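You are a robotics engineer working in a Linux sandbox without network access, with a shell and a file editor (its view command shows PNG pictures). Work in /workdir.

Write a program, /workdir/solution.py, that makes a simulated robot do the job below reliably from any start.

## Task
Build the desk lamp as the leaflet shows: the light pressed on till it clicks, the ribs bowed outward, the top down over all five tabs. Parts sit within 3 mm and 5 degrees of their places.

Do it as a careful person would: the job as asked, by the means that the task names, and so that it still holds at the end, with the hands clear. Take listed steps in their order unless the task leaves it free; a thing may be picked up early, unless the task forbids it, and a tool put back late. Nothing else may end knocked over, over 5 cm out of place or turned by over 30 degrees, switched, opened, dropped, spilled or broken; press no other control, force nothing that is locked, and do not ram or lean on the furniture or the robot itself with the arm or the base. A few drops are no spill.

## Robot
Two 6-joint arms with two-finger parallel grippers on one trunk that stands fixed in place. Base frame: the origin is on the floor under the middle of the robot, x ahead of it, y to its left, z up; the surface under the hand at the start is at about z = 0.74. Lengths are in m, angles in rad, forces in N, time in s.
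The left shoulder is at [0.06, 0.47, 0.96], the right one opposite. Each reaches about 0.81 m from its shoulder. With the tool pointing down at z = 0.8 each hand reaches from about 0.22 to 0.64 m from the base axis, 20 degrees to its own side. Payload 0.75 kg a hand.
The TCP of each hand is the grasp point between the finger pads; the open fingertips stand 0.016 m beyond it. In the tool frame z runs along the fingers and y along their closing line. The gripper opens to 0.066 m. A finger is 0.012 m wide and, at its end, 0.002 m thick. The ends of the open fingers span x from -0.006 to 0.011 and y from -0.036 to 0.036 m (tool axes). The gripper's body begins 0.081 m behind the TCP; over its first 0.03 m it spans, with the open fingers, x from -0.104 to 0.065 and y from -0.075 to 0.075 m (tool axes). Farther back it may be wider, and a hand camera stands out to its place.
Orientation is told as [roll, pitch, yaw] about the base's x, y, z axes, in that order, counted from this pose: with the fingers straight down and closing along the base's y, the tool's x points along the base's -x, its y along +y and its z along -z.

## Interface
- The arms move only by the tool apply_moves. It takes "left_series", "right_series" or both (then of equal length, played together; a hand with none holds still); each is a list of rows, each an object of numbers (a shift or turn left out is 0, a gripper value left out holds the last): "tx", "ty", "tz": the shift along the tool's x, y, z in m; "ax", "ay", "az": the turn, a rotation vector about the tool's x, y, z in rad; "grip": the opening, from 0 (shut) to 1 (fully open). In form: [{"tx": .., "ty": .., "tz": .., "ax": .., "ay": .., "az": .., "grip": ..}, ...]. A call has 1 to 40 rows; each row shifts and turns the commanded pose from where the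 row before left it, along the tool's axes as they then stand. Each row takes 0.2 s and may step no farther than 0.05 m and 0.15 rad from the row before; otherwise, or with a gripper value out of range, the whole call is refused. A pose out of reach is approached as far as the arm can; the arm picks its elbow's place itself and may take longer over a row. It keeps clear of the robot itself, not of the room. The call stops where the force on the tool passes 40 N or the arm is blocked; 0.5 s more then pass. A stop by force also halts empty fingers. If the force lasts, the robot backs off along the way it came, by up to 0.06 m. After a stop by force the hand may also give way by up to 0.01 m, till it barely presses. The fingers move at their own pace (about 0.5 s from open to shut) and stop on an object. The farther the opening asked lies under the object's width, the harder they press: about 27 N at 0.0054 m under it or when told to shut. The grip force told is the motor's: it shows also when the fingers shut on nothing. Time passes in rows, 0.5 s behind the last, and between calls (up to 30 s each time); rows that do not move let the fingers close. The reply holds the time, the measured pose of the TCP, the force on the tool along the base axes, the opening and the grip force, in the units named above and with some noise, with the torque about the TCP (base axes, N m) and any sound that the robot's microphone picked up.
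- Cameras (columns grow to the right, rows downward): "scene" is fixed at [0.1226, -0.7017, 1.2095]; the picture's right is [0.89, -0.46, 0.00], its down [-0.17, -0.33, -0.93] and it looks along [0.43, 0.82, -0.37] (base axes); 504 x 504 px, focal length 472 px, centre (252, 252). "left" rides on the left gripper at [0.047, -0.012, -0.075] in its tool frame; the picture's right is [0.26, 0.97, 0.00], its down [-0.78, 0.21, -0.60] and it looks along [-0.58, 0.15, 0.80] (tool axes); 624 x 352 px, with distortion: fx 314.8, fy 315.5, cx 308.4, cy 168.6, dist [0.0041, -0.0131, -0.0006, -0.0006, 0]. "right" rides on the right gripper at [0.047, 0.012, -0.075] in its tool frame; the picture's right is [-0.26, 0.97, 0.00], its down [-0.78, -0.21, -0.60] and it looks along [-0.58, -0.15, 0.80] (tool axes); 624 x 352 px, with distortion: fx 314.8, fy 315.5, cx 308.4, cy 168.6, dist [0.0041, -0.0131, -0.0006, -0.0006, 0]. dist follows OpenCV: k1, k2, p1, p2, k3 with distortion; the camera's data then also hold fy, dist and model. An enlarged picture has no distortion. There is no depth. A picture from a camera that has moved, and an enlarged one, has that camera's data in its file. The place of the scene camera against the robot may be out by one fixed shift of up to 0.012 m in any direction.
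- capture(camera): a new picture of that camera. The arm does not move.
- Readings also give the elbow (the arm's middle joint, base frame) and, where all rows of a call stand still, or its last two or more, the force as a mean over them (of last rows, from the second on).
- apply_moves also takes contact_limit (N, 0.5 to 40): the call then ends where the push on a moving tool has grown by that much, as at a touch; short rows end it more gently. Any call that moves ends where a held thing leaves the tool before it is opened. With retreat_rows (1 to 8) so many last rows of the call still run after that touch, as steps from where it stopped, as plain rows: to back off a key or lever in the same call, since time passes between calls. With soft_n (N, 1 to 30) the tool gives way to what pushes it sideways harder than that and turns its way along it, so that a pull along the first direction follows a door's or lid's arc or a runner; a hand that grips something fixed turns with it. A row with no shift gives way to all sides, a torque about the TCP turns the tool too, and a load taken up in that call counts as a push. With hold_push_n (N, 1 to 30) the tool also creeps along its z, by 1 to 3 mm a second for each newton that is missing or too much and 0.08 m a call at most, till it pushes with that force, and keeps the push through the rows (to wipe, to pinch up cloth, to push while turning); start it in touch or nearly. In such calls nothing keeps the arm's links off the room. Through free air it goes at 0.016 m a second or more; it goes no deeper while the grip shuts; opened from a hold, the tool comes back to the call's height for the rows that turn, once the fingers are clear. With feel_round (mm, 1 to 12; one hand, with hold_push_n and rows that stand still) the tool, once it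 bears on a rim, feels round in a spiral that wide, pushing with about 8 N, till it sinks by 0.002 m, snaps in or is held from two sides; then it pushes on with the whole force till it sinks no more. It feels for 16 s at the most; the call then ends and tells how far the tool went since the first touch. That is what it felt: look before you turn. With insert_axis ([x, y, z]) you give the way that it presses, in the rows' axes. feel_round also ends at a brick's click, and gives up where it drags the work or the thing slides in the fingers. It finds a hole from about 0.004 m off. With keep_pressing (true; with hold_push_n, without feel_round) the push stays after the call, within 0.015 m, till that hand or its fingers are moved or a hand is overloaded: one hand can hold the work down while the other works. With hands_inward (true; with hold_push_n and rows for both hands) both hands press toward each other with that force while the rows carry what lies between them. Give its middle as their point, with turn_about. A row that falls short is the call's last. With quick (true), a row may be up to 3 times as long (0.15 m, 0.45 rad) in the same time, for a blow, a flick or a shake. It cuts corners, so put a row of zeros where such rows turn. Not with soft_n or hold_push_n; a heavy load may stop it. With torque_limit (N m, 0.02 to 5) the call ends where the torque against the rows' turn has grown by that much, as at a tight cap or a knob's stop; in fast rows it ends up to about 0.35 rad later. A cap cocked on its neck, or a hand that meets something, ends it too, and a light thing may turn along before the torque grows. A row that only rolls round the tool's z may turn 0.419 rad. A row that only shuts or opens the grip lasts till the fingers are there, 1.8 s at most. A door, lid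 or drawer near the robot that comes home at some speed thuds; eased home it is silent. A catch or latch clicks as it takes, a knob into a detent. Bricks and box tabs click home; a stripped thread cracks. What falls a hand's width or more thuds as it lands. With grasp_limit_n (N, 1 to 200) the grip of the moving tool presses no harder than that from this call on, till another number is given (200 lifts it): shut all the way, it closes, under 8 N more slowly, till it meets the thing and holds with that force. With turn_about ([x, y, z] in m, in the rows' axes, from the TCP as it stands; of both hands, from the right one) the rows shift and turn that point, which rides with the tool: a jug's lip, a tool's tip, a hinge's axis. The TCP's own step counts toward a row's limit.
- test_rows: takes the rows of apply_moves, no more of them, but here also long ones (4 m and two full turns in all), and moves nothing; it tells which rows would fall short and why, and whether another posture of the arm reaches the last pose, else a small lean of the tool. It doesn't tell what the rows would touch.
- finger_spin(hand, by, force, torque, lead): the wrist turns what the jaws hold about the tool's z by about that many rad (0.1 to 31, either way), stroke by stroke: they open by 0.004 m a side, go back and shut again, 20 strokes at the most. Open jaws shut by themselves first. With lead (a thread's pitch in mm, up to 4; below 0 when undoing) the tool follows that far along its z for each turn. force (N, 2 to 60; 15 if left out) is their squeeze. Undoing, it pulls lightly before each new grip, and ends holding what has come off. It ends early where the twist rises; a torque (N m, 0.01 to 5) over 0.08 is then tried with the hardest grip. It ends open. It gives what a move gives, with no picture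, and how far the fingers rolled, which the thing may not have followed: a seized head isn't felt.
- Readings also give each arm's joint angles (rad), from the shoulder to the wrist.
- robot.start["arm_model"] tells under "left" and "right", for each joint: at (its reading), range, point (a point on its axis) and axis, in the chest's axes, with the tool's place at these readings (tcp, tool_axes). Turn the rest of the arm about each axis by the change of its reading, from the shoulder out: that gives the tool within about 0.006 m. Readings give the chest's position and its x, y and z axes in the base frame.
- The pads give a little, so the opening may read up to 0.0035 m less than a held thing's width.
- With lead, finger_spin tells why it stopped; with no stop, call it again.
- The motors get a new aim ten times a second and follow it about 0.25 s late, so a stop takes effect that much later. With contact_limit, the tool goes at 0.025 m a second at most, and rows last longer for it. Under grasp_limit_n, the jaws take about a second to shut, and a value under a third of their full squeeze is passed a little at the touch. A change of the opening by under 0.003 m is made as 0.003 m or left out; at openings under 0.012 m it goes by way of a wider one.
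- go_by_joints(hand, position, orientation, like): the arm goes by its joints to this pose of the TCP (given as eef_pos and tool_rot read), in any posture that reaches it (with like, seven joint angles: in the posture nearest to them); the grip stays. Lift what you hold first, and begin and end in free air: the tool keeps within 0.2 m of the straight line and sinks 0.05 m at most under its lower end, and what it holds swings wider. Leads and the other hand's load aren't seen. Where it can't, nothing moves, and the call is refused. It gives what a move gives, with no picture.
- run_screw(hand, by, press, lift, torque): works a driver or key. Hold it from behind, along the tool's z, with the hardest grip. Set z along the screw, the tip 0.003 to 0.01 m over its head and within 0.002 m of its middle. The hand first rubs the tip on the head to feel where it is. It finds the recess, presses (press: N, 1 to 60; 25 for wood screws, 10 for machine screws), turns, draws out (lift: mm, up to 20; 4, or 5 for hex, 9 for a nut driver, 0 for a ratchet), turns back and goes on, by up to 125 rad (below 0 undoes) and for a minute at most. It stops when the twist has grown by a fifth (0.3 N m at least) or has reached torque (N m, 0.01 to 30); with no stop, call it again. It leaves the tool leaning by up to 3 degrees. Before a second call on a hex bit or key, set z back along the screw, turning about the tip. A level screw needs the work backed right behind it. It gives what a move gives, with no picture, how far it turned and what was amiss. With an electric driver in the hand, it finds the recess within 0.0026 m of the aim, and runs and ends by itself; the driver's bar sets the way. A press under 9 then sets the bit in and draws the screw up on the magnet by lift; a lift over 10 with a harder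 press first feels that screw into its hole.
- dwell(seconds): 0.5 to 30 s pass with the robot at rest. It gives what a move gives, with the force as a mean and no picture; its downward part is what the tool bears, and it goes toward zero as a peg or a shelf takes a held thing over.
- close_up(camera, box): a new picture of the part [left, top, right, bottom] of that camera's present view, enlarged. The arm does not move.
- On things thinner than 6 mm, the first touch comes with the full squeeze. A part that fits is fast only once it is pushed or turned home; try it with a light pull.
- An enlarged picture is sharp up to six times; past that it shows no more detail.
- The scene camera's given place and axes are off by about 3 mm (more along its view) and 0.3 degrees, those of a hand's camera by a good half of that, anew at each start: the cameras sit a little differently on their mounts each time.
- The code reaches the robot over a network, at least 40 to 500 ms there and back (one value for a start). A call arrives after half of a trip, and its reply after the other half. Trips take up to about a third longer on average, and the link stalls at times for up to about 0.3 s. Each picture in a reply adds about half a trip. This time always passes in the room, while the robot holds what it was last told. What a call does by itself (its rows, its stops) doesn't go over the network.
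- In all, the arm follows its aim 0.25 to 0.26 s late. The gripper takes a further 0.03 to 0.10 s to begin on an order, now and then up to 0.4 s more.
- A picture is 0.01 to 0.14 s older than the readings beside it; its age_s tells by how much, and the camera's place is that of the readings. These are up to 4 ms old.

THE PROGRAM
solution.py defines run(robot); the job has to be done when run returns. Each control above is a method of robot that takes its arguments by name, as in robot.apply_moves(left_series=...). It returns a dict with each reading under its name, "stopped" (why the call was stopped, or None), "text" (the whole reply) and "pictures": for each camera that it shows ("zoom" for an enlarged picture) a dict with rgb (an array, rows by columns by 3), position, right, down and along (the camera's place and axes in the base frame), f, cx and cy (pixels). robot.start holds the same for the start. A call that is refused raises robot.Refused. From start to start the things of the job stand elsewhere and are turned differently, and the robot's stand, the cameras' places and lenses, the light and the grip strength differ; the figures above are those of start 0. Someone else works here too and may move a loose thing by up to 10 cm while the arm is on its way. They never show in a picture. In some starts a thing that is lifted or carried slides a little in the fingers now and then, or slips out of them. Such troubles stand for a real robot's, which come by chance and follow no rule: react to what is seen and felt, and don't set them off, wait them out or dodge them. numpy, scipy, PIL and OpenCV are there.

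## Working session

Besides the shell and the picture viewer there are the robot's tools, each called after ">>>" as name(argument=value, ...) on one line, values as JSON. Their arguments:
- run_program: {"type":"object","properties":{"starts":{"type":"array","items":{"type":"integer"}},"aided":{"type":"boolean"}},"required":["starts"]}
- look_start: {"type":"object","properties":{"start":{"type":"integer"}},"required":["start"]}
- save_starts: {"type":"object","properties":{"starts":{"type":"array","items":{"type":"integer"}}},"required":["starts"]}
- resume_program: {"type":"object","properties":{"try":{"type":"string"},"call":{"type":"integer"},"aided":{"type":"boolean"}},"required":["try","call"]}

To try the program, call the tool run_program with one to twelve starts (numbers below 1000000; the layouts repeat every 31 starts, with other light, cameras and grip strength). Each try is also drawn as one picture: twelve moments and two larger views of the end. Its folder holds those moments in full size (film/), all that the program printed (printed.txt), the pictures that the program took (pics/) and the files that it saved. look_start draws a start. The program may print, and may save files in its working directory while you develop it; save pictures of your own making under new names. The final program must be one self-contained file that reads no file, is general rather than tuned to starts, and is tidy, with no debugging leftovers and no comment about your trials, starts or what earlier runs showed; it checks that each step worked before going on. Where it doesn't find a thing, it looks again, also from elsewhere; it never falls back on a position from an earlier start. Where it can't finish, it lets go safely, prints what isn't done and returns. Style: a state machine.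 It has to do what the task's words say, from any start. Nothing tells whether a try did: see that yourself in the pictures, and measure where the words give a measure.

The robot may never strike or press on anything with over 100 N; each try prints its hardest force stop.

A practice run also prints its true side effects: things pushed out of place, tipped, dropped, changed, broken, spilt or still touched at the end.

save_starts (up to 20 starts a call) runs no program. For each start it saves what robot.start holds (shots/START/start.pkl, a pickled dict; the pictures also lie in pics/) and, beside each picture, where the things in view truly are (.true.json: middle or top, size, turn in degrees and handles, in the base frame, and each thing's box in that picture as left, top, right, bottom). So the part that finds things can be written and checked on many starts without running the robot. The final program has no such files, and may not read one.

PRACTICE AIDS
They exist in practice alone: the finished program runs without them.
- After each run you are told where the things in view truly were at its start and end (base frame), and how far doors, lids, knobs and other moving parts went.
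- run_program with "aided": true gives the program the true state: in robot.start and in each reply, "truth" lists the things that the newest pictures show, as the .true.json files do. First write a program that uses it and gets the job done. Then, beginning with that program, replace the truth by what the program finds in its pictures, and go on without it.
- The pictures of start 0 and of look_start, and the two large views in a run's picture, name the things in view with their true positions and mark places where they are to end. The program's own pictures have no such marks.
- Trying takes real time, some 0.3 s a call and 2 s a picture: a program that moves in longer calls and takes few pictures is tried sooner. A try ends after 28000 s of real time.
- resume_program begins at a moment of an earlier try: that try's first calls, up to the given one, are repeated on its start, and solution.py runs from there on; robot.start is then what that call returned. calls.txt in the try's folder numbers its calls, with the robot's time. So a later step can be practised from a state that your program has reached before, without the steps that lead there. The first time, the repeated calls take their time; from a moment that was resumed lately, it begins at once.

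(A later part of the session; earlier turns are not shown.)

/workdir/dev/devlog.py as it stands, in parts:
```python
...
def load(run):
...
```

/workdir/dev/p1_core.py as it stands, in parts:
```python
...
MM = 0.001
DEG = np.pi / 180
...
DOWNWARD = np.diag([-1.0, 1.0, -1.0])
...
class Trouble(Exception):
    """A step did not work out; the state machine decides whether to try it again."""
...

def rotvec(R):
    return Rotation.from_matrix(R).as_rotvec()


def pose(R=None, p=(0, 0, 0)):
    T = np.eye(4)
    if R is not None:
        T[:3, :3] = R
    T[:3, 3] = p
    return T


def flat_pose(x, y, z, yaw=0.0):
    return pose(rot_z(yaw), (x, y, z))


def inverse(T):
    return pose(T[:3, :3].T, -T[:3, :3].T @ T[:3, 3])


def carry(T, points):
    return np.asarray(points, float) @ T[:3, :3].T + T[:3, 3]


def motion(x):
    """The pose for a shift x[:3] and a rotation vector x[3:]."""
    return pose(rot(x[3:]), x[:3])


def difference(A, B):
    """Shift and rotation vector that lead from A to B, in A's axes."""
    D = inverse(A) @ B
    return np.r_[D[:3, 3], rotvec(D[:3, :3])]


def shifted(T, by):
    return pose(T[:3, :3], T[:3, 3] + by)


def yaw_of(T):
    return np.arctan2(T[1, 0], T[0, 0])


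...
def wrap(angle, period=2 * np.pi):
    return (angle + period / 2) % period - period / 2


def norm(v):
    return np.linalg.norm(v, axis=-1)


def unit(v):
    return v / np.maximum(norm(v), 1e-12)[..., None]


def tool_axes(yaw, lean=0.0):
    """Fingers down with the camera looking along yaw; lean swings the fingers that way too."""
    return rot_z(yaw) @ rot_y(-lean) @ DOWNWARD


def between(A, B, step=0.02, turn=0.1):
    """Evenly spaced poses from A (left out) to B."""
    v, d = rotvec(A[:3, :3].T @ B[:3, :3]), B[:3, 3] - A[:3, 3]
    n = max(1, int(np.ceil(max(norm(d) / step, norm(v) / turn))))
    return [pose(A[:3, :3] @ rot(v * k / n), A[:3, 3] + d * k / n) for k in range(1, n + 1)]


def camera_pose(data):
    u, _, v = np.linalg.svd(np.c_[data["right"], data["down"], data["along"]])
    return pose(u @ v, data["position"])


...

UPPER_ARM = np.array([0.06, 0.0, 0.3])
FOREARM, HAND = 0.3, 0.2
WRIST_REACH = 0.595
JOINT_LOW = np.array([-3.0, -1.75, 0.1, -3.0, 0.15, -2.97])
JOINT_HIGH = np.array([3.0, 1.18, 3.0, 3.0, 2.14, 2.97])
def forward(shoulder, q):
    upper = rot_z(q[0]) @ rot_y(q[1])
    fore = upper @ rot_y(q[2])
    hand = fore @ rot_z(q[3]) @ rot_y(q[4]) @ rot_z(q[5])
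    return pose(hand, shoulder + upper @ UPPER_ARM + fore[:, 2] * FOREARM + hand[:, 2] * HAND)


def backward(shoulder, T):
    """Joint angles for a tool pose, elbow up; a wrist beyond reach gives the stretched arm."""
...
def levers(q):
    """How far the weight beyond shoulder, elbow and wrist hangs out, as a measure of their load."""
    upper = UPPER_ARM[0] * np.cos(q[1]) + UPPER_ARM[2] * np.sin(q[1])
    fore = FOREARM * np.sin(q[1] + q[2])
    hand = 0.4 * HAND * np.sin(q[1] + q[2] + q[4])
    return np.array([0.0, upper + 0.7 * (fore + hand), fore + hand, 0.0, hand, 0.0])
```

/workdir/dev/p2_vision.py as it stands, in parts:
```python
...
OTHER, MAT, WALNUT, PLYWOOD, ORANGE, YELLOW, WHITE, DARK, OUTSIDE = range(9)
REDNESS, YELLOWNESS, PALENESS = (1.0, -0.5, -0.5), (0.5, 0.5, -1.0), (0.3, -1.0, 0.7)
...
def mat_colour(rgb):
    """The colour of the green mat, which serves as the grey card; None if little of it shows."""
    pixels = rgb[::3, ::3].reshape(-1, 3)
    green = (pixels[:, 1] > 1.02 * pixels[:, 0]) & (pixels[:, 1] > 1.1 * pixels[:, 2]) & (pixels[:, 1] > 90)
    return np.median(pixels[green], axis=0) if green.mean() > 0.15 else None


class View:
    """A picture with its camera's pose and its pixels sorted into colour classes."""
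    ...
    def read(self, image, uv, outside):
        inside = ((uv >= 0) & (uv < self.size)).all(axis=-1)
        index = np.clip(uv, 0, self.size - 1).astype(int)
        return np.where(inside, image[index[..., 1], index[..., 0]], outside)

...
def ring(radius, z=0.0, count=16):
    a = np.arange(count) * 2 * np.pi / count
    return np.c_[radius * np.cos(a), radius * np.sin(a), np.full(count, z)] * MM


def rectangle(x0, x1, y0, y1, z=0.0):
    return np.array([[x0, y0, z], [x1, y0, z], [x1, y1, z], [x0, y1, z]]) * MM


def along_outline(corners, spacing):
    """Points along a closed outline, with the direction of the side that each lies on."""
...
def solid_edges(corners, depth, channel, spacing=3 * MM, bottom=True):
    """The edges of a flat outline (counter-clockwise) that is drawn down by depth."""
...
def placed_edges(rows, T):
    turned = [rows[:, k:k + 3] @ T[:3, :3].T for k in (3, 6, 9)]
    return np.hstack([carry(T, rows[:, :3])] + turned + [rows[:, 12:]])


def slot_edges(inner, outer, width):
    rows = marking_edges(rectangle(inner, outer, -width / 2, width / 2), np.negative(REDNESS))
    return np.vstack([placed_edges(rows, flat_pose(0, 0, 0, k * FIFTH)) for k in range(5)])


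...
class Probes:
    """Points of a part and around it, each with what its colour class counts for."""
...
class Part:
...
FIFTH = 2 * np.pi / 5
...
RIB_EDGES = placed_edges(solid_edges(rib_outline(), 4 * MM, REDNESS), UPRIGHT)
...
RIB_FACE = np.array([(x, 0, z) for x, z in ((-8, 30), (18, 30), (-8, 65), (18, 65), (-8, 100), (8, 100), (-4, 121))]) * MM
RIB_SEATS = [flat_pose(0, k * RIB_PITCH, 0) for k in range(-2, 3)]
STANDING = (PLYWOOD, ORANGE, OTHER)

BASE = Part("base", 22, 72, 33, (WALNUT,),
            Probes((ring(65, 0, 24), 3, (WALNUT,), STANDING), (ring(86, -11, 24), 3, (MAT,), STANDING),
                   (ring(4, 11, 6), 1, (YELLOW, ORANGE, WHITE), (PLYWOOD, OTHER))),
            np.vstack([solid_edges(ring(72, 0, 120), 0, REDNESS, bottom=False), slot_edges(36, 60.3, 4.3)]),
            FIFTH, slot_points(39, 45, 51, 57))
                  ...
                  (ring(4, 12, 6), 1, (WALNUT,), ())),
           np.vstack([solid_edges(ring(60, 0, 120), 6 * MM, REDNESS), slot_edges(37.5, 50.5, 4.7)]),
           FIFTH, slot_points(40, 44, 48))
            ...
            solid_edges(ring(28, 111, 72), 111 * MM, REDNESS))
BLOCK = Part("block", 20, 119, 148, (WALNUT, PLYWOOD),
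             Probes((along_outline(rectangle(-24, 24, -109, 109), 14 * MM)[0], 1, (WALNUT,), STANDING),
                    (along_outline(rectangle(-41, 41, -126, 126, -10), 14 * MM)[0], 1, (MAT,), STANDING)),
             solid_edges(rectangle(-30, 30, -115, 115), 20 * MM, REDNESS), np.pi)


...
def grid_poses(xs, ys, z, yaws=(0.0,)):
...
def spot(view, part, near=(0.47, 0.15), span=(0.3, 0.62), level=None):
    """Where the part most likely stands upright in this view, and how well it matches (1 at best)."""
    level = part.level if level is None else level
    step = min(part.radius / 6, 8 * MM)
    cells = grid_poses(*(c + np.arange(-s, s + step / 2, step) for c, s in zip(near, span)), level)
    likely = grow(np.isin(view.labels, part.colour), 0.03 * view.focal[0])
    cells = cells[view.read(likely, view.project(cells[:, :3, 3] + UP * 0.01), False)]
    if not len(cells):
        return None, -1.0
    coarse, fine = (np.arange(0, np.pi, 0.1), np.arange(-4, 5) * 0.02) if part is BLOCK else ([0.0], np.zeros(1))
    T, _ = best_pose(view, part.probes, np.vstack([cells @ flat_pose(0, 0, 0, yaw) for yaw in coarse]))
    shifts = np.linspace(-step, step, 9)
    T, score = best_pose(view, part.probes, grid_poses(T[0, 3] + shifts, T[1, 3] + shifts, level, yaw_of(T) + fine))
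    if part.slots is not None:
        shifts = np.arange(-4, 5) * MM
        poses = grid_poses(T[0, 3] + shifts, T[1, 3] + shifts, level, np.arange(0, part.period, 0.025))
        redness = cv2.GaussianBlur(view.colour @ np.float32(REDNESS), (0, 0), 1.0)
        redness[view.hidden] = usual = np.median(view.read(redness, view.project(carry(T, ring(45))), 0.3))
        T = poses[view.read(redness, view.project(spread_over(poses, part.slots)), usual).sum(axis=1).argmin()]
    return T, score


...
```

View /workdir/my/m1.png

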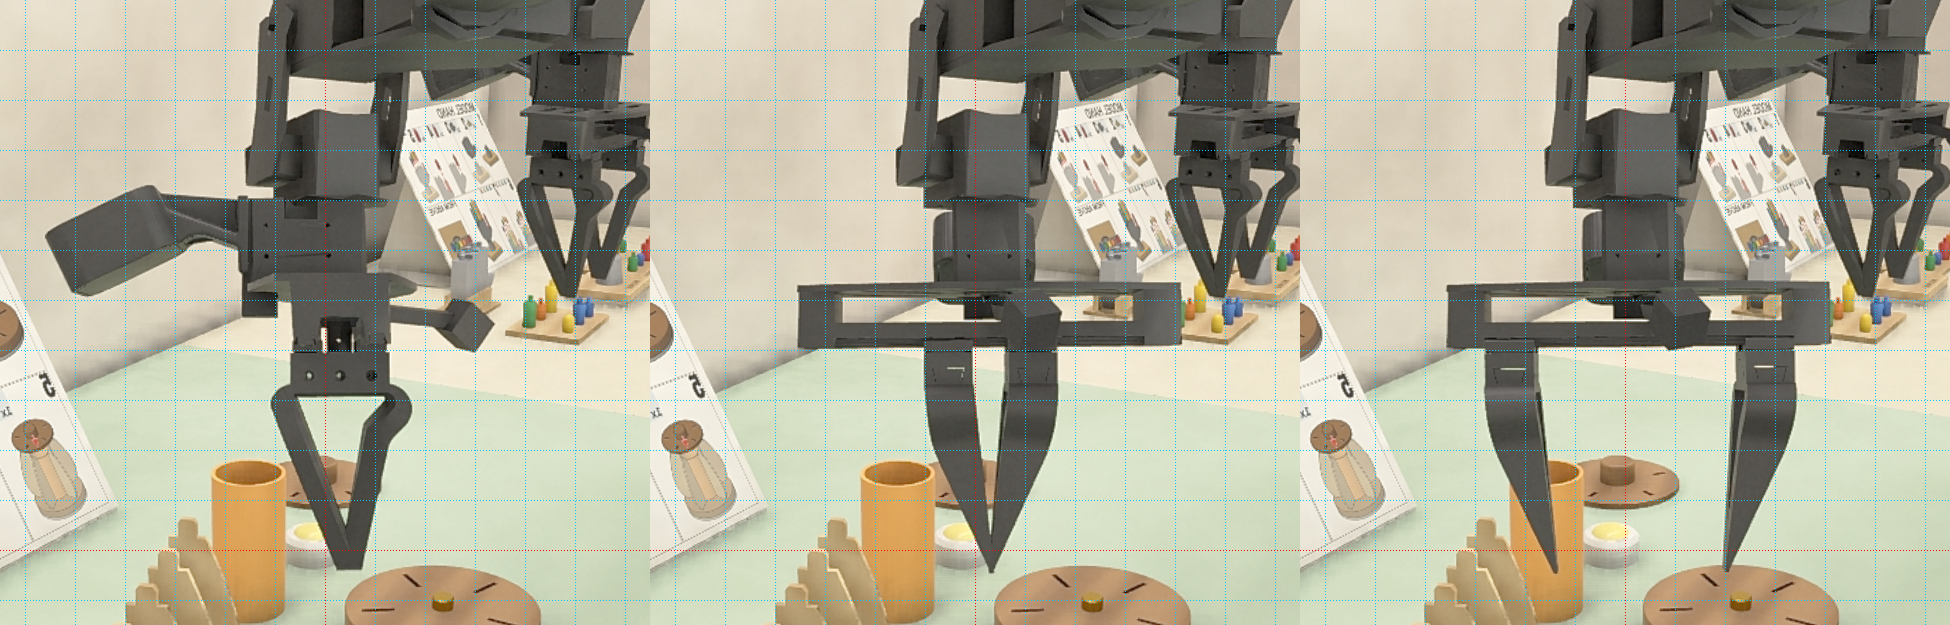

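```bash
cd /workdir; python3 - <<'E'
s=open('dev/p1_core.py').read()
s=s.replace('''def rotvec(R):
    return Rotation.from_matrix(R).as_rotvec()
''','''def rotvec(R):
    axis = np.array([R[2, 1] - R[1, 2], R[0, 2] - R[2, 0], R[1, 0] - R[0, 1]]) / 2
    cosine, sine = (np.trace(R) - 1) / 2, np.sqrt(axis @ axis)
    if cosine < -0.9:
        return Rotation.from_matrix(R).as_rotvec()
    return axis * (np.arctan2(sine, cosine) / sine if sine > 1e-9 else 1.0)
''')
s=s.replace('''UPPER_ARM =''','''SHOULDER = {"left": np.array([0.06, 0.47, 0.96]), "right": np.array([0.06, -0.47, 0.96])}
UPPER_ARM =''')
s+='''

def reaches(side, T, spare=0.0):
    if norm(T[:3, 3] - T[:3, 2] * HAND - SHOULDER[side]) > WRIST_REACH - spare:
        return False
    q = backward(SHOULDER[side], T)
    return bool((q > JOINT_LOW).all() and (q < JOINT_HIGH).all())


def bearing(side, point):
    """The direction from a shoulder to a point."""
    return np.arctan2(point[1] - SHOULDER[side][1], point[0] - SHOULDER[side][0])
'''
open('dev/p1_core.py','w').write(s)
s=open('dev/p2_vision.py').read()
s=s.replace('Part("base", 22,','Part("base", 25,').replace("ring(86, -11, 24)","ring(87, -12, 24)").replace("ring(4, 11, 6), 1, (YELLOW","ring(4, 8, 6), 1, (YELLOW")
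s=s.replace("slot_edges(36, 60.3, 4.3)","slot_edges(36.2, 60.3, 3.9)").replace("slot_edges(37.5, 50.5, 4.7)","slot_edges(37.8, 50.5, 4.45)")
s=s.replace('''BLOCK = Part("block", 20, 119, 148, (WALNUT, PLYWOOD),
             Probes((along_outline(rectangle(-24, 24, -109, 109), 14 * MM)[0], 1, (WALNUT,), STANDING),
                    (along_outline(rectangle(-41, 41, -126, 126, -10), 14 * MM)[0], 1, (MAT,), STANDING)),
             solid_edges(rectangle(-30, 30, -115, 115), 20 * MM, REDNESS), np.pi)
''','''

def block_with(seats):
    """The slotted block with ribs in these seats; its x axis points the way of their bows."""
    groups = [(along_outline(rectangle(-24, 24, -109, 109), 16 * MM)[0], 1, (WALNUT,), STANDING),
              (along_outline(rectangle(-41, 41, -126, 126, -10), 16 * MM)[0], 1, (MAT,), STANDING)]
    groups += [(carry(RIB_SEATS[k], RIB_FACE), 0.2, (PLYWOOD,), (OTHER, ORANGE)) for k in seats]
    edges = [solid_edges(rectangle(-30, 30, -115, 115), 20 * MM, REDNESS)]
    edges += [placed_edges(RIB_EDGES, RIB_SEATS[k]) for k in seats]
    return Part("block", 20, 119, 148 if seats else 20, (WALNUT, PLYWOOD), Probes(*groups), np.vstack(edges),
                2 * np.pi if seats else np.pi)
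''')
s=s.replace('''    coarse, fine = (np.arange(0, np.pi, 0.1), np.arange(-4, 5) * 0.02) if part is BLOCK else ([0.0], np.zeros(1))
''','''    coarse, fine = [0.0], np.zeros(1)
    if part.period and part.slots is None:
        coarse, fine = np.arange(0, part.period, 0.12), np.arange(-4, 5) * 0.02
''')
open('dev/p2_vision.py','w').write(s)
E
rm dev/p3_calib.py
cat > dev/p3_arm.py <<'E'
from p2_vision import *  # DBG


# ---------------------------------------------------------------- the arms

class Calibration:
    """Where the hands truly are at given joint readings. Each arm's zero errors, its give under
    load and its camera's seat are learnt from pictures of the lamp base, which lies level."""

    SPREAD = np.r_[np.full(6, 0.03), np.full(3, 0.03), np.full(3, 1.2 * MM), np.full(3, 0.003)]
    NOISE = np.r_[np.full(3, 0.7 * MM), np.full(3, 0.004)]

    def __init__(self, mounts):
        self.mounts = mounts
        self.values = {side: np.zeros(len(self.SPREAD)) for side in mounts}
        self.places, self.sightings = [], []

    def error(self, side, q):
        error = self.values[side][:6].copy()
        error[[1, 2, 4]] += self.values[side][6:9] * levers(q)[[1, 2, 4]]
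        return error

    def tool(self, side, q):
        return forward(SHOULDER[side], q + self.error(side, q))

    def camera(self, side, q):
        return self.tool(side, q) @ self.mounts[side] @ motion(self.values[side][9:])

    def joints(self, side, T):
        """The joint readings at which the tool truly stands at T."""
        q = backward(SHOULDER[side], T)
        return q - self.error(side, q - self.error(side, q))

    def base_moved(self):
        if self.places and self.places[-1] is not None:
            self.places.append(None)

    def learn(self, side, q, seen):
        """Takes in the base's pose as this arm's camera saw it; returns its pose on the table."""
        base = self.camera(side, q) @ seen
        if not self.places or self.places[-1] is None:
            self.places[-1:] = [np.r_[base[:2, 3], yaw_of(base)]]
        turns = round((self.places[-1][2] - yaw_of(base)) / FIFTH)
        self.sightings.append((side, q, seen @ flat_pose(0, 0, 0, turns * FIFTH), len(self.places) - 1))
        n = len(self.SPREAD)

        def misses(x):
            self.values = {"left": x[:n], "right": x[n:2 * n]}
            self.places = list(x[2 * n:].reshape(-1, 3))
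            rows = [difference(self.place(k), self.camera(side_, q_) @ seen_) / self.NOISE
                    for side_, q_, seen_, k in self.sightings]
            return np.concatenate([x[:2 * n] / np.tile(self.SPREAD, 2)] + rows)

        start = np.concatenate([self.values["left"], self.values["right"]] + self.places)
        misses(least_squares(misses, start, x_scale=0.01, loss="soft_l1", f_scale=3.0, ftol=1e-3, max_nfev=8).x)
        self.misses = misses(np.concatenate([self.values["left"], self.values["right"]] + self.places))[2 * n:].reshape(-1, 6) * self.NOISE  # DBG
        return self.place(-1)

    def place(self, k):
        x, y, yaw = self.places[k]
        return flat_pose(x, y, BASE.level, yaw)


def read_pose(reply, side):
    return pose(Rotation.from_euler("xyz", reply[side + "_tool_rot"]).as_matrix() @ DOWNWARD, reply[side + "_eef_pos"])


def eased(n):
    """n fractions of a way that begin and end gently."""
    steps = np.minimum(1, np.minimum(np.arange(1, n + 1) / 2, np.arange(n, 0, -1) / 3))
    return np.cumsum(steps) / steps.sum()


class Arm:
    """Moves one hand to true poses, making up for the sag and the friction of its soft joints."""

    SAG = np.array([0.0, 0.05, 0.03, 0.0, 0.0, 0.0])
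    FRICTION = np.array([0.0045, 0.013, 0.0105, 0.005, 0.006, 0.008])
    SHAKE = (1.3, -1.15, 1.0, -0.85, 0.7, -0.55, 0.0)
    OPENING = 0.066

    def __init__(self, robot, side, calibration):
        self.robot, self.side, self.calibration = robot, side, calibration
        self.shoulder = SHOULDER[side]
        self.take(robot.start)
        self.command, self.goal = read_pose(robot.start, side), self.q
        self.trim, self.adrift = np.zeros(6), True
        self.lens = {key: value for key, value in robot.start["pictures"][side].items() if key != "rgb"}
        self.mat = np.array([165.0, 180.0, 146.0])

    def take(self, reply):
        self.reply = reply
        self.q = backward(self.shoulder, read_pose(reply, self.side))
        self.width = reply[self.side + "_grip_width"]

    @property
    def tool(self):
        return self.calibration.tool(self.side, self.q)

    def aim(self, q):
        """The joint command that leaves the arm at q."""
        return q - self.SAG * levers(q) + self.trim

    def send(self, commands, opening=None, **options):
        """Plays joint commands, one for each row; returns why the call stopped, if it did."""
        rows = []
        for command in commands:
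            for target in between(self.command, forward(self.shoulder, command), 0.048, 0.145):
                rows.append(dict(zip(("tx", "ty", "tz", "ax", "ay", "az"), difference(self.command, target).tolist())))
                self.command = target
        if opening is not None:
            rows[0]["grip"] = min(1.0, opening / self.OPENING)
        return self.play(rows, **options)

    def play(self, rows, **options):
        for k in range(0, len(rows), 40):
            self.take(self.robot.apply_moves(**{self.side + "_series": rows[k:k + 40]}, **options))
            if self.reply["stopped"] or "hold_push_n" in options or "soft_n" in options:
                self.adrift, self.goal = True, self.q
                self.command = forward(self.shoulder, self.aim(self.q))
                return self.reply["stopped"]
        return None

    def anchor(self):
        """In free air: makes the robot's command agree with the one kept here again."""
        if self.adrift:
            q = self.aim(self.goal)
            self.command = forward(self.shoulder, q)
            like = np.insert(q * (np.array([-1, 1, 1, -1, 1, -1]) if self.side == "left" else 1), 2, 0.0)
            angles = Rotation.from_matrix(self.command[:3, :3] @ DOWNWARD).as_euler("xyz")
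            self.take(self.robot.go_by_joints(hand=self.side, position=self.command[:3, 3].tolist(),
                                              orientation=angles.tolist(), like=like.tolist()))
            self.adrift = False

    def way(self, targets, speed):
        """Joint readings along straight lines through the targets; the wrist turns as its joints do."""
        way = [self.goal]
        for T in targets:
            q0, q1 = way[-1], self.calibration.joints(self.side, T)
            A, B = forward(self.shoulder, q0), forward(self.shoulder, q1)
            turn = max(norm(difference(A, B)[3:]), abs(q1[5] - q0[5] - q1[0] + q0[0]))
            for s in eased(int(max(norm(B[:3, 3] - A[:3, 3]) / (0.2 * speed), turn / 0.13)) + 3):
                R = forward(self.shoulder, q0 + s * (q1 - q0))[:3, :3]
                way.append(backward(self.shoulder, pose(R, A[:3, 3] + s * (B[:3, 3] - A[:3, 3]))))
        return np.array(way)

    def glide(self, *targets, speed=0.17, opening=None, **options):
        """Moves through the targets; returns why it stopped short, if it did."""
        way = self.way(targets, speed)
        drag = self.FRICTION * np.tanh(np.diff(way, axis=0) / 0.0003)
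        commands = [self.aim(q) + d for q, d in zip(way[1:], drag)]
        self.goal = way[-1]
        return self.send(commands + [commands[-1], self.aim(self.goal)], opening, **options)

    def move(self, *targets, **options):
        stop = self.glide(*targets, **options)
        if stop:
            raise Trouble(f"the {self.side} arm was stopped: {stop}")

    def settle(self, T, within=1.0 * MM, tries=3):
        """Shakes the joints into the middle of their friction till the tool stands at T."""
        self.goal = self.calibration.joints(self.side, T)
        for _ in range(tries):
            if self.send([self.aim(self.goal) + size * self.FRICTION for size in self.SHAKE]):
                raise Trouble(f"the {self.side} arm was stopped: {self.reply['stopped']}")
            self.trim += 0.8 * np.clip(self.goal - self.q, -0.01, 0.01)
            miss = difference(T, self.tool)
            self.robot.note("   settle", self.side, miss[:3] / MM, miss[3:] / DEG, "trim", self.trim * 1000)  # DBG
            if norm(miss[:2]) < within and abs(miss[2]) < 2 * within and norm(miss[3:]) < 6 * within:
                break

    def grip(self, opening, force=None):
        options = {} if force is None else {"grasp_limit_n": force}
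        self.play([{"grip": min(1.0, opening / self.OPENING)}], **options)
        return self.width

    def look(self, centre=None, radius=None):
        """A picture of the hand's camera: all of it, or enlarged around a ball."""
        if centre is None:
            data = self.robot.capture(camera=self.side)["pictures"][self.side]
        else:
            x, y, z = carry(inverse(self.calibration.camera(self.side, self.q)), centre)
            f, size = self.lens["f"], np.array([624, 352])
            half = np.clip(f * radius * norm([x, y, z]) / z ** 2, 30, 175) * size / size[1]
            middle = np.clip([self.lens["cx"] + f * x / z, self.lens["cy"] + f * y / z], half, size - half)
            box = np.r_[middle - half, middle + half].round().astype(int).tolist()
            data = self.robot.close_up(camera=self.side, box=box)["pictures"]["zoom"]
        self.q = backward(self.shoulder, camera_pose(data) @ inverse(self.calibration.mounts[self.side]))
        mat = mat_colour(data["rgb"])
        self.mat = self.mat if mat is None else mat
        view = View(data, self.calibration.camera(self.side, self.q), self.mat)
        view.side, view.q = self.side, self.q
        self.robot.keep(view, data)  # DBG
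        return view
E
python3 - <<'E'
import sys; sys.path.insert(0,'/workdir/dev')
from p1_core import *
import pickle, json, glob
np.set_printoptions(suppress=True,linewidth=200,precision=2)
L={}
for s in range(31):
    th={}
    for f in glob.glob(f'/workdir/shots/{s}/**/*.true.json',recursive=True):
        j=json.load(open(f)); j=j if isinstance(j,list) else j.get('things',j)
        for t in j:
            th.setdefault(t['name'],t)
    L[s]=th
    g=lambda n:np.array(th[n]['centre'][:2]) if n in th else np.full(2,np.nan)
    print(s,' '.join('%s %s L%.2f'%(n.split()[k],g(n),norm(g(n)-SHOULDER['left'][:2])) for n,k in (('lamp base',1),('puck light',0),('shade tube',1),('lamp top',1))),'blk',g('slotted block'),th.get('slotted block',{}).get('yaw'),'lf',g('leaflet'),th.get('leaflet',{}).get('yaw'))
print(L[0].get('leaflet'))
pickle.dump(L,open('/workdir/dev/layouts.pkl','wb'))
E
```

```text
0 base [0.43 0.1 ] L0.52 puck [0.57 0.17] L0.59 tube [0.58 0.07] L0.65 top [0.64 0.32] L0.60 blk [ 0.49 -0.18] -109.0 lf [nan nan] None
1 base [0.53 0.08] L0.61 puck [ 0.59 -0.05] L0.74 tube [0.36 0.12] L0.46 top [0.46 0.29] L0.43 blk [ 0.45 -0.25] -102.0 lf [nan nan] None
2 base [0.5  0.17] L0.54 puck [0.35 0.09] L0.48 tube [0.63 0.38] L0.58 top [0.42 0.47] L0.36 blk [ 0.54 -0.15] -84.0 lf [0.74 0.04] -97.0
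3 base [0.42 0.03] L0.56 puck [0.49 0.24] L0.49 tube [0.58 0.04] L0.67 top [0.67 0.3 ] L0.64 blk [ 0.42 -0.21] -79.0 lf [nan nan] None
4 base [0.59 0.12] L0.63 puck [0.45 0.15] L0.50 tube [0.34 0.23] L0.37 top [0.59 0.35] L0.54 blk [ 0.39 -0.03] -103.0 lf [nan nan] None
5 base [0.58 0.13] L0.62 puck [0.33 0.22] L0.37 tube [0.41 0.05] L0.55 top [0.46 0.5 ] L0.40 blk [ 0.36 -0.13] -56.0 lf [nan nan] None
6 base [0.62 0.1 ] L0.67 puck [0.27 0.31] L0.26 tube [0.39 0.28] L0.38 top [0.59 0.64] L0.56 blk [0.38 0.02] -122.0 lf [nan nan] None
7 base [0.48 0.01] L0.62 puck [0.56 0.14] L0.60 tube [0.33 0.03] L0.52 top [0.41 0.18] L0.45 blk [ 0.54 -0.21] -77.0 lf [nan nan] None
8 base [ 0.41 -0.03] L0.61 puck [0.46 0.15] L0.51 tube [0.35 0.18] L0.41 top [0.51 0.36] L0.46 blk [ 0.56 -0.27] -95.0 lf [0.76 0.05] -95.0
9 base [0.59 0.04] L0.68 puck [0.38 0.03] L0.54 tube [0.47 0.28] L0.45 top [0.5  0.48] L0.44 blk [ 0.56 -0.19] -93.0 lf [nan nan] None
10 base [0.62 0.09] L0.68 puck [0.36 0.18] L0.42 tube [0.45 0.01] L0.60 top [0.42 0.36] L0.38 blk [ 0.46 -0.18] -125.0 lf [nan nan] None
11 base [0.56 0.23] L0.56 puck [0.34 0.18] L0.40 tube [0.52 0.38] L0.47 top [0.62 0.52] L0.56 blk [ 0.44 -0.11] -94.0 lf [nan nan] None
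12 base [0.33 0.13] L0.43 puck [0.4  0.26] L0.40 tube [0.56 0.19] L0.57 top [0.67 0.46] L0.61 blk [ 0.48 -0.06] -106.0 lf [nan nan] None
13 base [0.49 0.07] L0.58 puck [0.49 0.27] L0.48 tube [0.64 0.29] L0.61 top [0.46 0.43] L0.40 blk [ 0.46 -0.17] -92.0 lf [ 0.75 -0.03] -87.0
14 base [0.35 0.11] L0.47 puck [0.57 0.12] L0.61 tube [0.55 0.23] L0.54 top [0.49 0.4 ] L0.44 blk [ 0.52 -0.16] -67.0 lf [nan nan] None
15 base [0.41 0.14] L0.49 puck [0.59 0.08] L0.66 tube [0.42 0.3 ] L0.40 top [0.55 0.4 ] L0.49 blk [ 0.45 -0.1 ] -85.0 lf [nan nan] None
16 base [0.5  0.26] L0.49 puck [0.58 0.12] L0.63 tube [0.34 0.31] L0.32 top [0.39 0.56] L0.34 blk [0.43 0.01] -117.0 lf [nan nan] None
17 base [0.42 0.15] L0.48 puck [0.59 0.08] L0.66 tube [0.4  0.01] L0.57 top [0.57 0.41] L0.51 blk [nan nan] None lf [nan nan] None
18 base [ 0.54 -0.01] L0.67 puck [0.42 0.16] L0.48 tube [0.34 0.26] L0.35 top [0.57 0.32] L0.53 blk [nan nan] None lf [nan nan] None
19 base [0.56 0.12] L0.62 puck [0.59 0.31] L0.56 tube [ 0.38 -0.04] L0.60 top [0.45 0.37] L0.40 blk [ 0.38 -0.19] -126.0 lf [nan nan] None
20 base [0.62 0.1 ] L0.67 puck [0.39 0.22] L0.41 tube [0.53 0.43] L0.47 top [0.38 0.34] L0.35 blk [ 0.42 -0.  ] -87.0 lf [nan nan] None
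21 base [ 0.48 -0.01] L0.64 puck [0.35 0.33] L0.32 tube [0.24 0.08] L0.43 top [0.51 0.17] L0.54 blk [ 0.57 -0.24] -122.0 lf [nan nan] None
22 base [0.42 0.07] L0.54 puck [0.49 0.19] L0.51 tube [0.61 0.07] L0.68 top [0.35 0.36] L0.31 blk [ 0.43 -0.18] -112.0 lf [nan nan] None
23 base [0.6  0.19] L0.61 puck [0.43 0.32] L0.40 tube [0.44 0.1 ] L0.53 top [0.57 0.46] L0.51 blk [ 0.37 -0.1 ] -96.0 lf [nan nan] None
24 base [0.37 0.07] L0.51 puck [ 0.34 -0.1 ] L0.63 tube [ 0.52 -0.1 ] L0.73 top [0.36 0.28] L0.36 blk [ 0.43 -0.28] -54.0 lf [nan nan] None
25 base [0.34 0.07] L0.49 puck [ 0.55 -0.01] L0.69 tube [0.55 0.27] L0.53 top [0.54 0.45] L0.48 blk [ 0.42 -0.16] -114.0 lf [nan nan] None
26 base [0.44 0.01] L0.59 puck [0.63 0.21] L0.62 tube [0.63 0.05] L0.71 top [0.58 0.35] L0.54 blk [ 0.41 -0.23] -63.0 lf [nan nan] None
27 base [0.4  0.01] L0.57 puck [0.57 0.15] L0.61 tube [0.54 0.06] L0.63 top [0.58 0.35] L0.53 blk [ 0.49 -0.26] -120.0 lf [nan nan] None
28 base [0.54 0.16] L0.57 puck [0.31 0.18] L0.39 tube [0.56 0.33] L0.52 top [0.54 0.48] L0.48 blk [nan nan] None lf [nan nan] None
29 base [0.53 0.15] L0.56 puck [0.35 0.08] L0.49 tube [0.29 0.25] L0.31 top [0.47 0.37] L0.42 blk [ 0.39 -0.1 ] -88.0 lf [nan nan] None
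30 base [0.41 0.27] L0.40 puck [0.36 0.06] L0.51 tube [0.55 0.19] L0.57 top [0.55 0.5 ] L0.49 blk [ 0.45 -0.11] -110.0 lf [0.75 0.24] -89.0
None
```

```bash
cd /workdir; cat > dev/p4_plan.py <<'E'
from p3_arm import *  # DBG


# ---------------------------------------------------------------- room and reach

TIP = np.array([3.0, 0.0, 16.0]) * MM      # the middle between the fingertips, in the tool's frame
PINCH = {"base": (16 * MM, 0.5 * MM), "top": (34 * MM, 4 * MM),      # width and height at which a part is taken
         "light": (49 * MM, 6 * MM), "tube": (56 * MM, 88 * MM)}
RIB_GRASP = pose(np.diag([1.0, -1.0, -1.0]), np.array([6.0, 0.0, 74.0]) * MM)
LEAFLET_FOOT, LEAFLET_SLOPE, LEAFLET_TOP = 0.61, 0.3, 1.01


def hand_points(opening):
    """Points on the outside of the gripper, in the tool's frame."""
    half = opening / MM / 2
    fingers = [(3 - s / 22 + i * (5 + s / 3), j * (half + out), 16 - s) for s in (0, 22, 44, 66)
               for i in (-1, 1) for j in (-1, 1) for out in (0.07 * s, 2 + 0.37 * s)]
    rail = [(x, y, z) for x, z in ((-16, -75), (22, -75), (-36, -95), (30, -95)) for y in range(-76, 77, 38)]
    camera = [(x, y, z) for x, z in ((45, -73), (65, -80)) for y in (-30, 0, 30)]
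    bracket = [(x, y, z) for x, z in ((-40, -85), (-70, -108), (-102, -95), (-118, -118)) for y in (-22, 22)]
    return np.vstack([np.array(fingers + rail + camera + bracket) * MM, ring(48, -150, 8), ring(48, -200, 8)])


def posts(part, T):
    """The room that a part takes, as upright cylinders: x, y, radius and the height of the top."""
    if part.name == "block":
        centres = carry(T, [(0, y, 0) for y in np.linspace(-0.09, 0.09, 7)])
        return np.array([(x, y, 0.039, TABLE + part.height) for x, y, _ in centres])
    return np.array([(T[0, 3], T[1, 3], part.radius, T[2, 3] - part.level + TABLE + part.height)])


def swept(part, A, B):
    return np.vstack([posts(part, T) for T in [A] + between(A, B)])


def gap(one, other):
    if not len(one) or not len(other):
        return 1.0
    return (norm(one[:, None, :2] - other[None, :, :2]) - one[:, None, 2] - other[None, :, 2]).min()


def clearance(T, opening, obstacles, wall):
    """How far the gripper at T stays from the obstacles, the table and the leaflet behind them."""
    points = carry(T, hand_points(opening))
    aside = norm(points[:, None, :2] - obstacles[None, :, :2]) - obstacles[:, 2]
    above = points[:, None, 2] - obstacles[:, 3]
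    apart = np.hypot(np.maximum(aside, 0), np.maximum(above, 0)) + np.minimum(np.maximum(aside, above), 0)
    before = np.maximum(wall + LEAFLET_SLOPE * (points[:, 2] - TABLE) - points[:, 0], points[:, 2] - LEAFLET_TOP)
    return min(apart.min(initial=1.0), before.min() + 0.01, points[64:, 2].min() - TABLE)


def backed(T, by):
    return T @ pose(None, (0, 0, -by))


def raised(side, T, z):
    """T at that height or above, drawn toward the shoulder as far as the arm needs."""
    T = shifted(T, UP * max(0.0, z - T[2, 3]))
    wrist = T[:3, 3] - T[:3, 2] * HAND - SHOULDER[side]
    excess = norm(wrist[:2]) - np.sqrt((WRIST_REACH - MM) ** 2 - wrist[2] ** 2)
    return shifted(T, -max(0.0, excess) * unit(wrist * (1, 1, 0)))


def pinch(side, part, T, turn, lean):
    """The tool pose that takes a round part, turned from the arm's own direction and leaning outward."""
    R = tool_axes(bearing(side, T[:3, 3]) + turn, lean)
    return pose(R, T[:3, 3] + UP * (PINCH[part.name][1] + 5 * MM * np.sin(lean)) - R @ TIP)


def pinch_room(side, part, T, turn, lean, obstacles):
    """The clearance of such a grasp and of the way to it; -1 if it is out of reach."""
    grasp = pinch(side, part, T, turn, lean)
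    if not all(reaches(side, x) for x in (grasp, shifted(grasp, 0.05 * UP))):
        return -1.0
    wall = max(LEAFLET_FOOT, T[0, 3] + part.radius)
    opening = min(Arm.OPENING, PINCH[part.name][0] + 0.024)
    return min(clearance(backed(grasp, by), opening, obstacles, wall) for by in (0, 0.04, 0.08))


def choose_pinch(side, part, places, obstacles, leans=(0.0, 0.3, 0.55, 0.7, 0.8), turns=(0, 0.3, 0.6, 0.9, 1.3, 1.7)):
    """The most upright grasp, as turn and lean, that serves at all these places of the part."""
    for least in (0.012, 0.004):
        for lean in leans:
            for turn in sorted({sign * t for t in turns for sign in (1, -1)}, key=abs):
                if all(pinch_room(side, part, T, turn, lean, obstacles) > least for T in places):
                    return turn, lean
    return None


def block_grasp(T):
    """The right hand takes the block across its width at its right end, leaning away from the ribs."""
    along = T[:3, 1] * np.sign(T[1, 1])
    R = tool_axes(np.arctan2(along[1], along[0]), 0.8)
    return pose(R, T[:3, 3] - 0.097 * along - 0.010 * UP - R @ TIP)


def slot_pose(base, k):
    """Where the k-th rib stands in the base."""
    return base @ flat_pose(0, 0, 0, k * FIFTH) @ flat_pose(SLOT_RADIUS, 0, 0)


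def slots_in_reach(base, spare=0.0):
    grasps = [slot_pose(base, k) @ RIB_GRASP for k in range(5)]
    return all(reaches("left", shifted(T, by * UP) @ flat_pose(0, 0, 0, roll), spare)
               for T in grasps for by in (0, 0.16) for roll in (-0.06, 0.06))


def ribs_in_reach(block, seats, spare=0.0):
    return all(reaches("left", shifted(block @ RIB_SEATS[k] @ RIB_GRASP, 0.05 * UP), spare) for k in seats)


def block_goal(block, seats, obstacles):
    """The nearest place for the block from which the left hand can take every rib."""
    part, yaw = block_with(()), yaw_of(block)
    places = grid_poses(np.arange(0.29, 0.46, 0.02), np.arange(-0.02, 0.2, 0.02), part.level, yaw + np.arange(-2, 3) * 0.2)
    costs = norm(places[:, :3, 3] - block[:3, 3]) + 0.15 * norm(places[:, :3, 0] - block[:3, 0])
    for T in places[np.argsort(costs)]:
        if (ribs_in_reach(T, seats, 0.018) and posts(part, T)[:, 0].min() > 0.275
                and reaches("right", block_grasp(T), 0.01) and gap(swept(part, block, T), obstacles) > 0.012):
            return T
    return None


def base_goal(base, lane, block, loose):
    """Where to build: within easy reach of the left arm, clear of the block's lane, and with as
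    little as may be in the way. The base is turned so that no slot needs the wrist's blind angle."""
    best, least = None, np.inf
    for T in grid_poses(np.arange(0.30, 0.53, 0.02), np.arange(0.14, 0.5, 0.02), BASE.level):
        distance = norm(T[:2, 3] - SHOULDER["left"][:2])
        if not 0.36 < distance < 0.465 or gap(posts(BASE, T), lane) < 0.025:
            continue
        off = wrap(yaw_of(base) - bearing("left", T[:3, 3]), FIFTH)
        T = T @ flat_pose(0, 0, 0, yaw_of(base) - off + np.copysign(max(abs(off), 0.4), off))
        way = swept(BASE, base, T)
        if gap(way, block) < min(0.015, gap(posts(BASE, base), block) - MM):
            continue
        cost = norm(T[:3, 3] - base[:3, 3]) + 2 * abs(distance - 0.42) + 0.3 * sum(gap(way, x) < 0.015 for x in loose)
        if cost < least:
            best, least = T, cost
    return best
E
cat > dev/t6.py <<'E'
import sys; sys.path.insert(0,'/workdir/dev')
from p4_plan import *
import pickle, time
np.set_printoptions(suppress=True,linewidth=200,precision=2)
L=pickle.load(open('/workdir/dev/layouts.pkl','rb'))
print(len(hand_points(0.06)))
for s,th in L.items():
    if 'slotted block' not in th: continue
    t0=time.time()
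    P={'base':BASE,'light':PUCK,'tube':TUBE,'top':TOP,'block':block_with(range(5))}
    N={'base':'lamp base','top':'lamp top','light':'puck light','tube':'shade tube','block':'slotted block'}
    at={n:flat_pose(*th[N[n]]['centre'][:2],P[n].level,np.radians(th[N[n]]['yaw']-90)) for n in P}
    obs=lambda *but:np.vstack([posts(P[n],at[n]) for n in P if n not in but])
    K=block_goal(at['block'],range(5),np.zeros((0,4))); lane=swept(P['block'],at['block'],K)
    B=base_goal(at['base'],lane,posts(P['block'],at['block']),[posts(P[n],at[n]) for n in ('light','tube','top')])
    out=f"{s} K{K[:2,3]} {wrap(yaw_of(K)-yaw_of(at['block'])):.1f} g{reaches('right',block_grasp(at['block']))+0}{reaches('right',backed(block_grasp(at['block']),0.1))+0} c{clearance(block_grasp(at['block']),0.066,obs('block'),0.61):.3f} B{B[:2,3] if B is not None else None}"
    if B is not None:
        out+=f" {slots_in_reach(B)+0} d{norm(B[:2,3]-at['base'][:2,3]):.2f} {choose_pinch('left',BASE,[at['base']],obs('base'))}"
        way=swept(BASE,at['base'],B)
        for n in ('light','tube','top'):
            out+=f" {n}{'*' if gap(way,posts(P[n],at[n]))<0.015 else ''}{'L' if n=='top' and gap(lane,posts(P[n],at[n]))<0.015 else ''}{choose_pinch('left',P[n],[at[n]],obs(n)) or ('R',choose_pinch('right',P[n],[at[n]],obs(n)))}"
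    print(out.replace(', ',','),'%.1f'%(time.time()-t0))
E
sed -i 's/points\[64:, 2\]/points[32:, 2]/' dev/p4_plan.py; python3 dev/t6.py
```

```text
82
0 K[0.35 0.06] 0.0 g11 c0.032 B[0.44 0.28] 1 d0.19 (0,0.0) light(0,0.3) tube(0,0.55) top(0,0.3) 0.2
1 K[0.33 0.06] 0.0 g11 c0.032 B[0.44 0.28] 1 d0.22 (0,0.3) light('R',None) tube(0,0.0) top*(0,0.0) 0.2
2 K[0.37 0.1 ] 0.0 g11 c0.009 B[0.44 0.3 ] 1 d0.15 (0,0.0) light(0,0.0) tube(0,0.3) top(0,0.0) 0.1
3 K[0.33 0.08] 0.0 g11 c0.032 B[0.42 0.26] 1 d0.23 (0,0.0) light*(0,0.0) tube(0,0.55) top(0,0.3) 0.2
4 K[0.33 0.06] 0.0 g11 c0.032 B[0.46 0.26] 1 d0.19 (0,0.3) light*(-1.3,0.55) tube(0,0.0) top(-0.6,0.0) 0.1
5 K[0.35 0.1 ] 0.0 g11 c0.032 B[0.44 0.28] 1 d0.20 (0,0.3) light(0,0.0) tube(0,0.0) top(0,0.0) 0.2
6 K[0.37 0.04] -0.2 g00 c0.032 B[0.48 0.36] 1 d0.30 (0,0.55) light(-0.3,0.0) tube(0,0.0) top(0.6,0.0) 0.2
7 K[0.33 0.08] 0.0 g11 c-0.018 B[0.38 0.3 ] 1 d0.31 (0,0.3) light(0,0.3) tube(0,0.0) top*L(0,0.0) 0.2
8 K[0.33 0.06] 0.0 g11 c0.019 B[0.38 0.28] 1 d0.31 (0,0.3) light*(0,0.0) tube*(0,0.0) top(0,0.0) 0.2
9 K[0.39 0.1 ] 0.0 g11 c0.014 B[0.46 0.32] 1 d0.31 (0,0.55) light(0,0.0) tube*(0,0.0) top(0,0.0) 0.2
10 K[0.35 0.04] 0.0 g11 c0.032 B[0.44 0.28] 1 d0.26 (0,0.55) light(0,0.0) tube(0,0.3) top*(0,0.0) 0.2
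11 K[0.35 0.08] 0.0 g11 c0.032 B[0.44 0.28] 1 d0.13 (-0.3,0.0) light(0,0.0) tube(0,0.0) top(0.9,0.0) 0.1
12 K[0.39 0.08] 0.0 g11 c0.032 B[0.44 0.32] 1 d0.22 (0,0.0) light*(0,0.0) tube(-0.3,0.0) top(0,0.3) 0.1
13 K[0.35 0.08] 0.0 g11 c0.032 B[0.44 0.28] 1 d0.21 (0,0.0) light*(0,0.0) tube(0,0.3) top(0,0.0) 0.1
14 K[0.35 0.1 ] 0.0 g11 c-0.024 B[0.44 0.28] 1 d0.19 (0,0.0) light(0.9,0.55) tube(0,0.0) top*(0,0.0) 0.1
15 K[0.31 0.06] 0.0 g11 c0.032 B[0.42 0.24] 1 d0.10 (0,0.0) light(0,0.55) tube*(0,0.0) top(-0.6,0.0) 0.1
16 K[0.41 0.08] 0.0 g11 c0.032 B[0.46 0.3 ] 1 d0.06 (0,0.0) light(-0.6,0.7) tube(0,0.0) top(0,0.0) 0.1
19 K[0.33 0.02] 0.0 g01 c0.032 B[0.44 0.22] 1 d0.16 (0,0.3) light(0,0.55) tube(0,0.3) top(0,0.0) 0.1
20 K[0.35 0.08] 0.0 g11 c0.032 B[0.48 0.3 ] 1 d0.24 (0,0.55) light(0,0.0) tube(0,0.0) top*(0,0.0) 0.2
21 K[0.43 0.06] -0.2 g11 c0.032 B[0.3  0.14] 1 d0.24 (0,0.3) light(0,0.0) tube*(0,0.0) topL(0,0.0) 0.2
22 K[0.33 0.04] 0.0 g11 c0.032 B[0.44 0.24] 1 d0.18 (0,0.0) light*(0,0.0) tube(0,0.55) top(0,0.0) 0.2
23 K[0.29 0.04] 0.0 g11 c0.032 B[0.44 0.28] 1 d0.19 (0,0.3) light*(0,0.0) tube(0,0.0) top(0.9,0.0) 0.2
24 K[0.35 0.1 ] 0.0 g11 c0.029 B[0.42 0.24] 1 d0.18 (0,0.0) light(0,0.3) tube(0,0.8) top*(0,0.0) 0.2
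25 K[0.37 0.06] 0.0 g11 c0.032 B[0.42 0.28] 1 d0.22 (0,0.0) light(-0.3,0.55) tube(0,0.0) top(0.9,0.0) 0.2
26 K[0.35 0.1 ] 0.0 g11 c0.032 B[0.42 0.26] 1 d0.25 (0,0.3) light(0,0.55) tube(0,0.7) top(-0.6,0.0) 0.2
27 K[0.35 0.02] -0.2 g11 c0.032 B[0.42 0.24] 1 d0.23 (0,0.0) light(-0.3,0.3) tube(0,0.3) top(-0.6,0.0) 0.2
29 K[0.31 0.06] 0.0 g11 c0.032 B[0.44 0.22] 1 d0.11 (0,0.0) light(-0.3,0.55) tube(0,0.0) top(0,0.0) 0.2
30 K[0.35 0.06] 0.0 g11 c0.032 B[0.42 0.28] 1 d0.02 (0,0.0) light(-0.6,0.0) tube(0,0.0) top(0.9,0.0) 0.1
```

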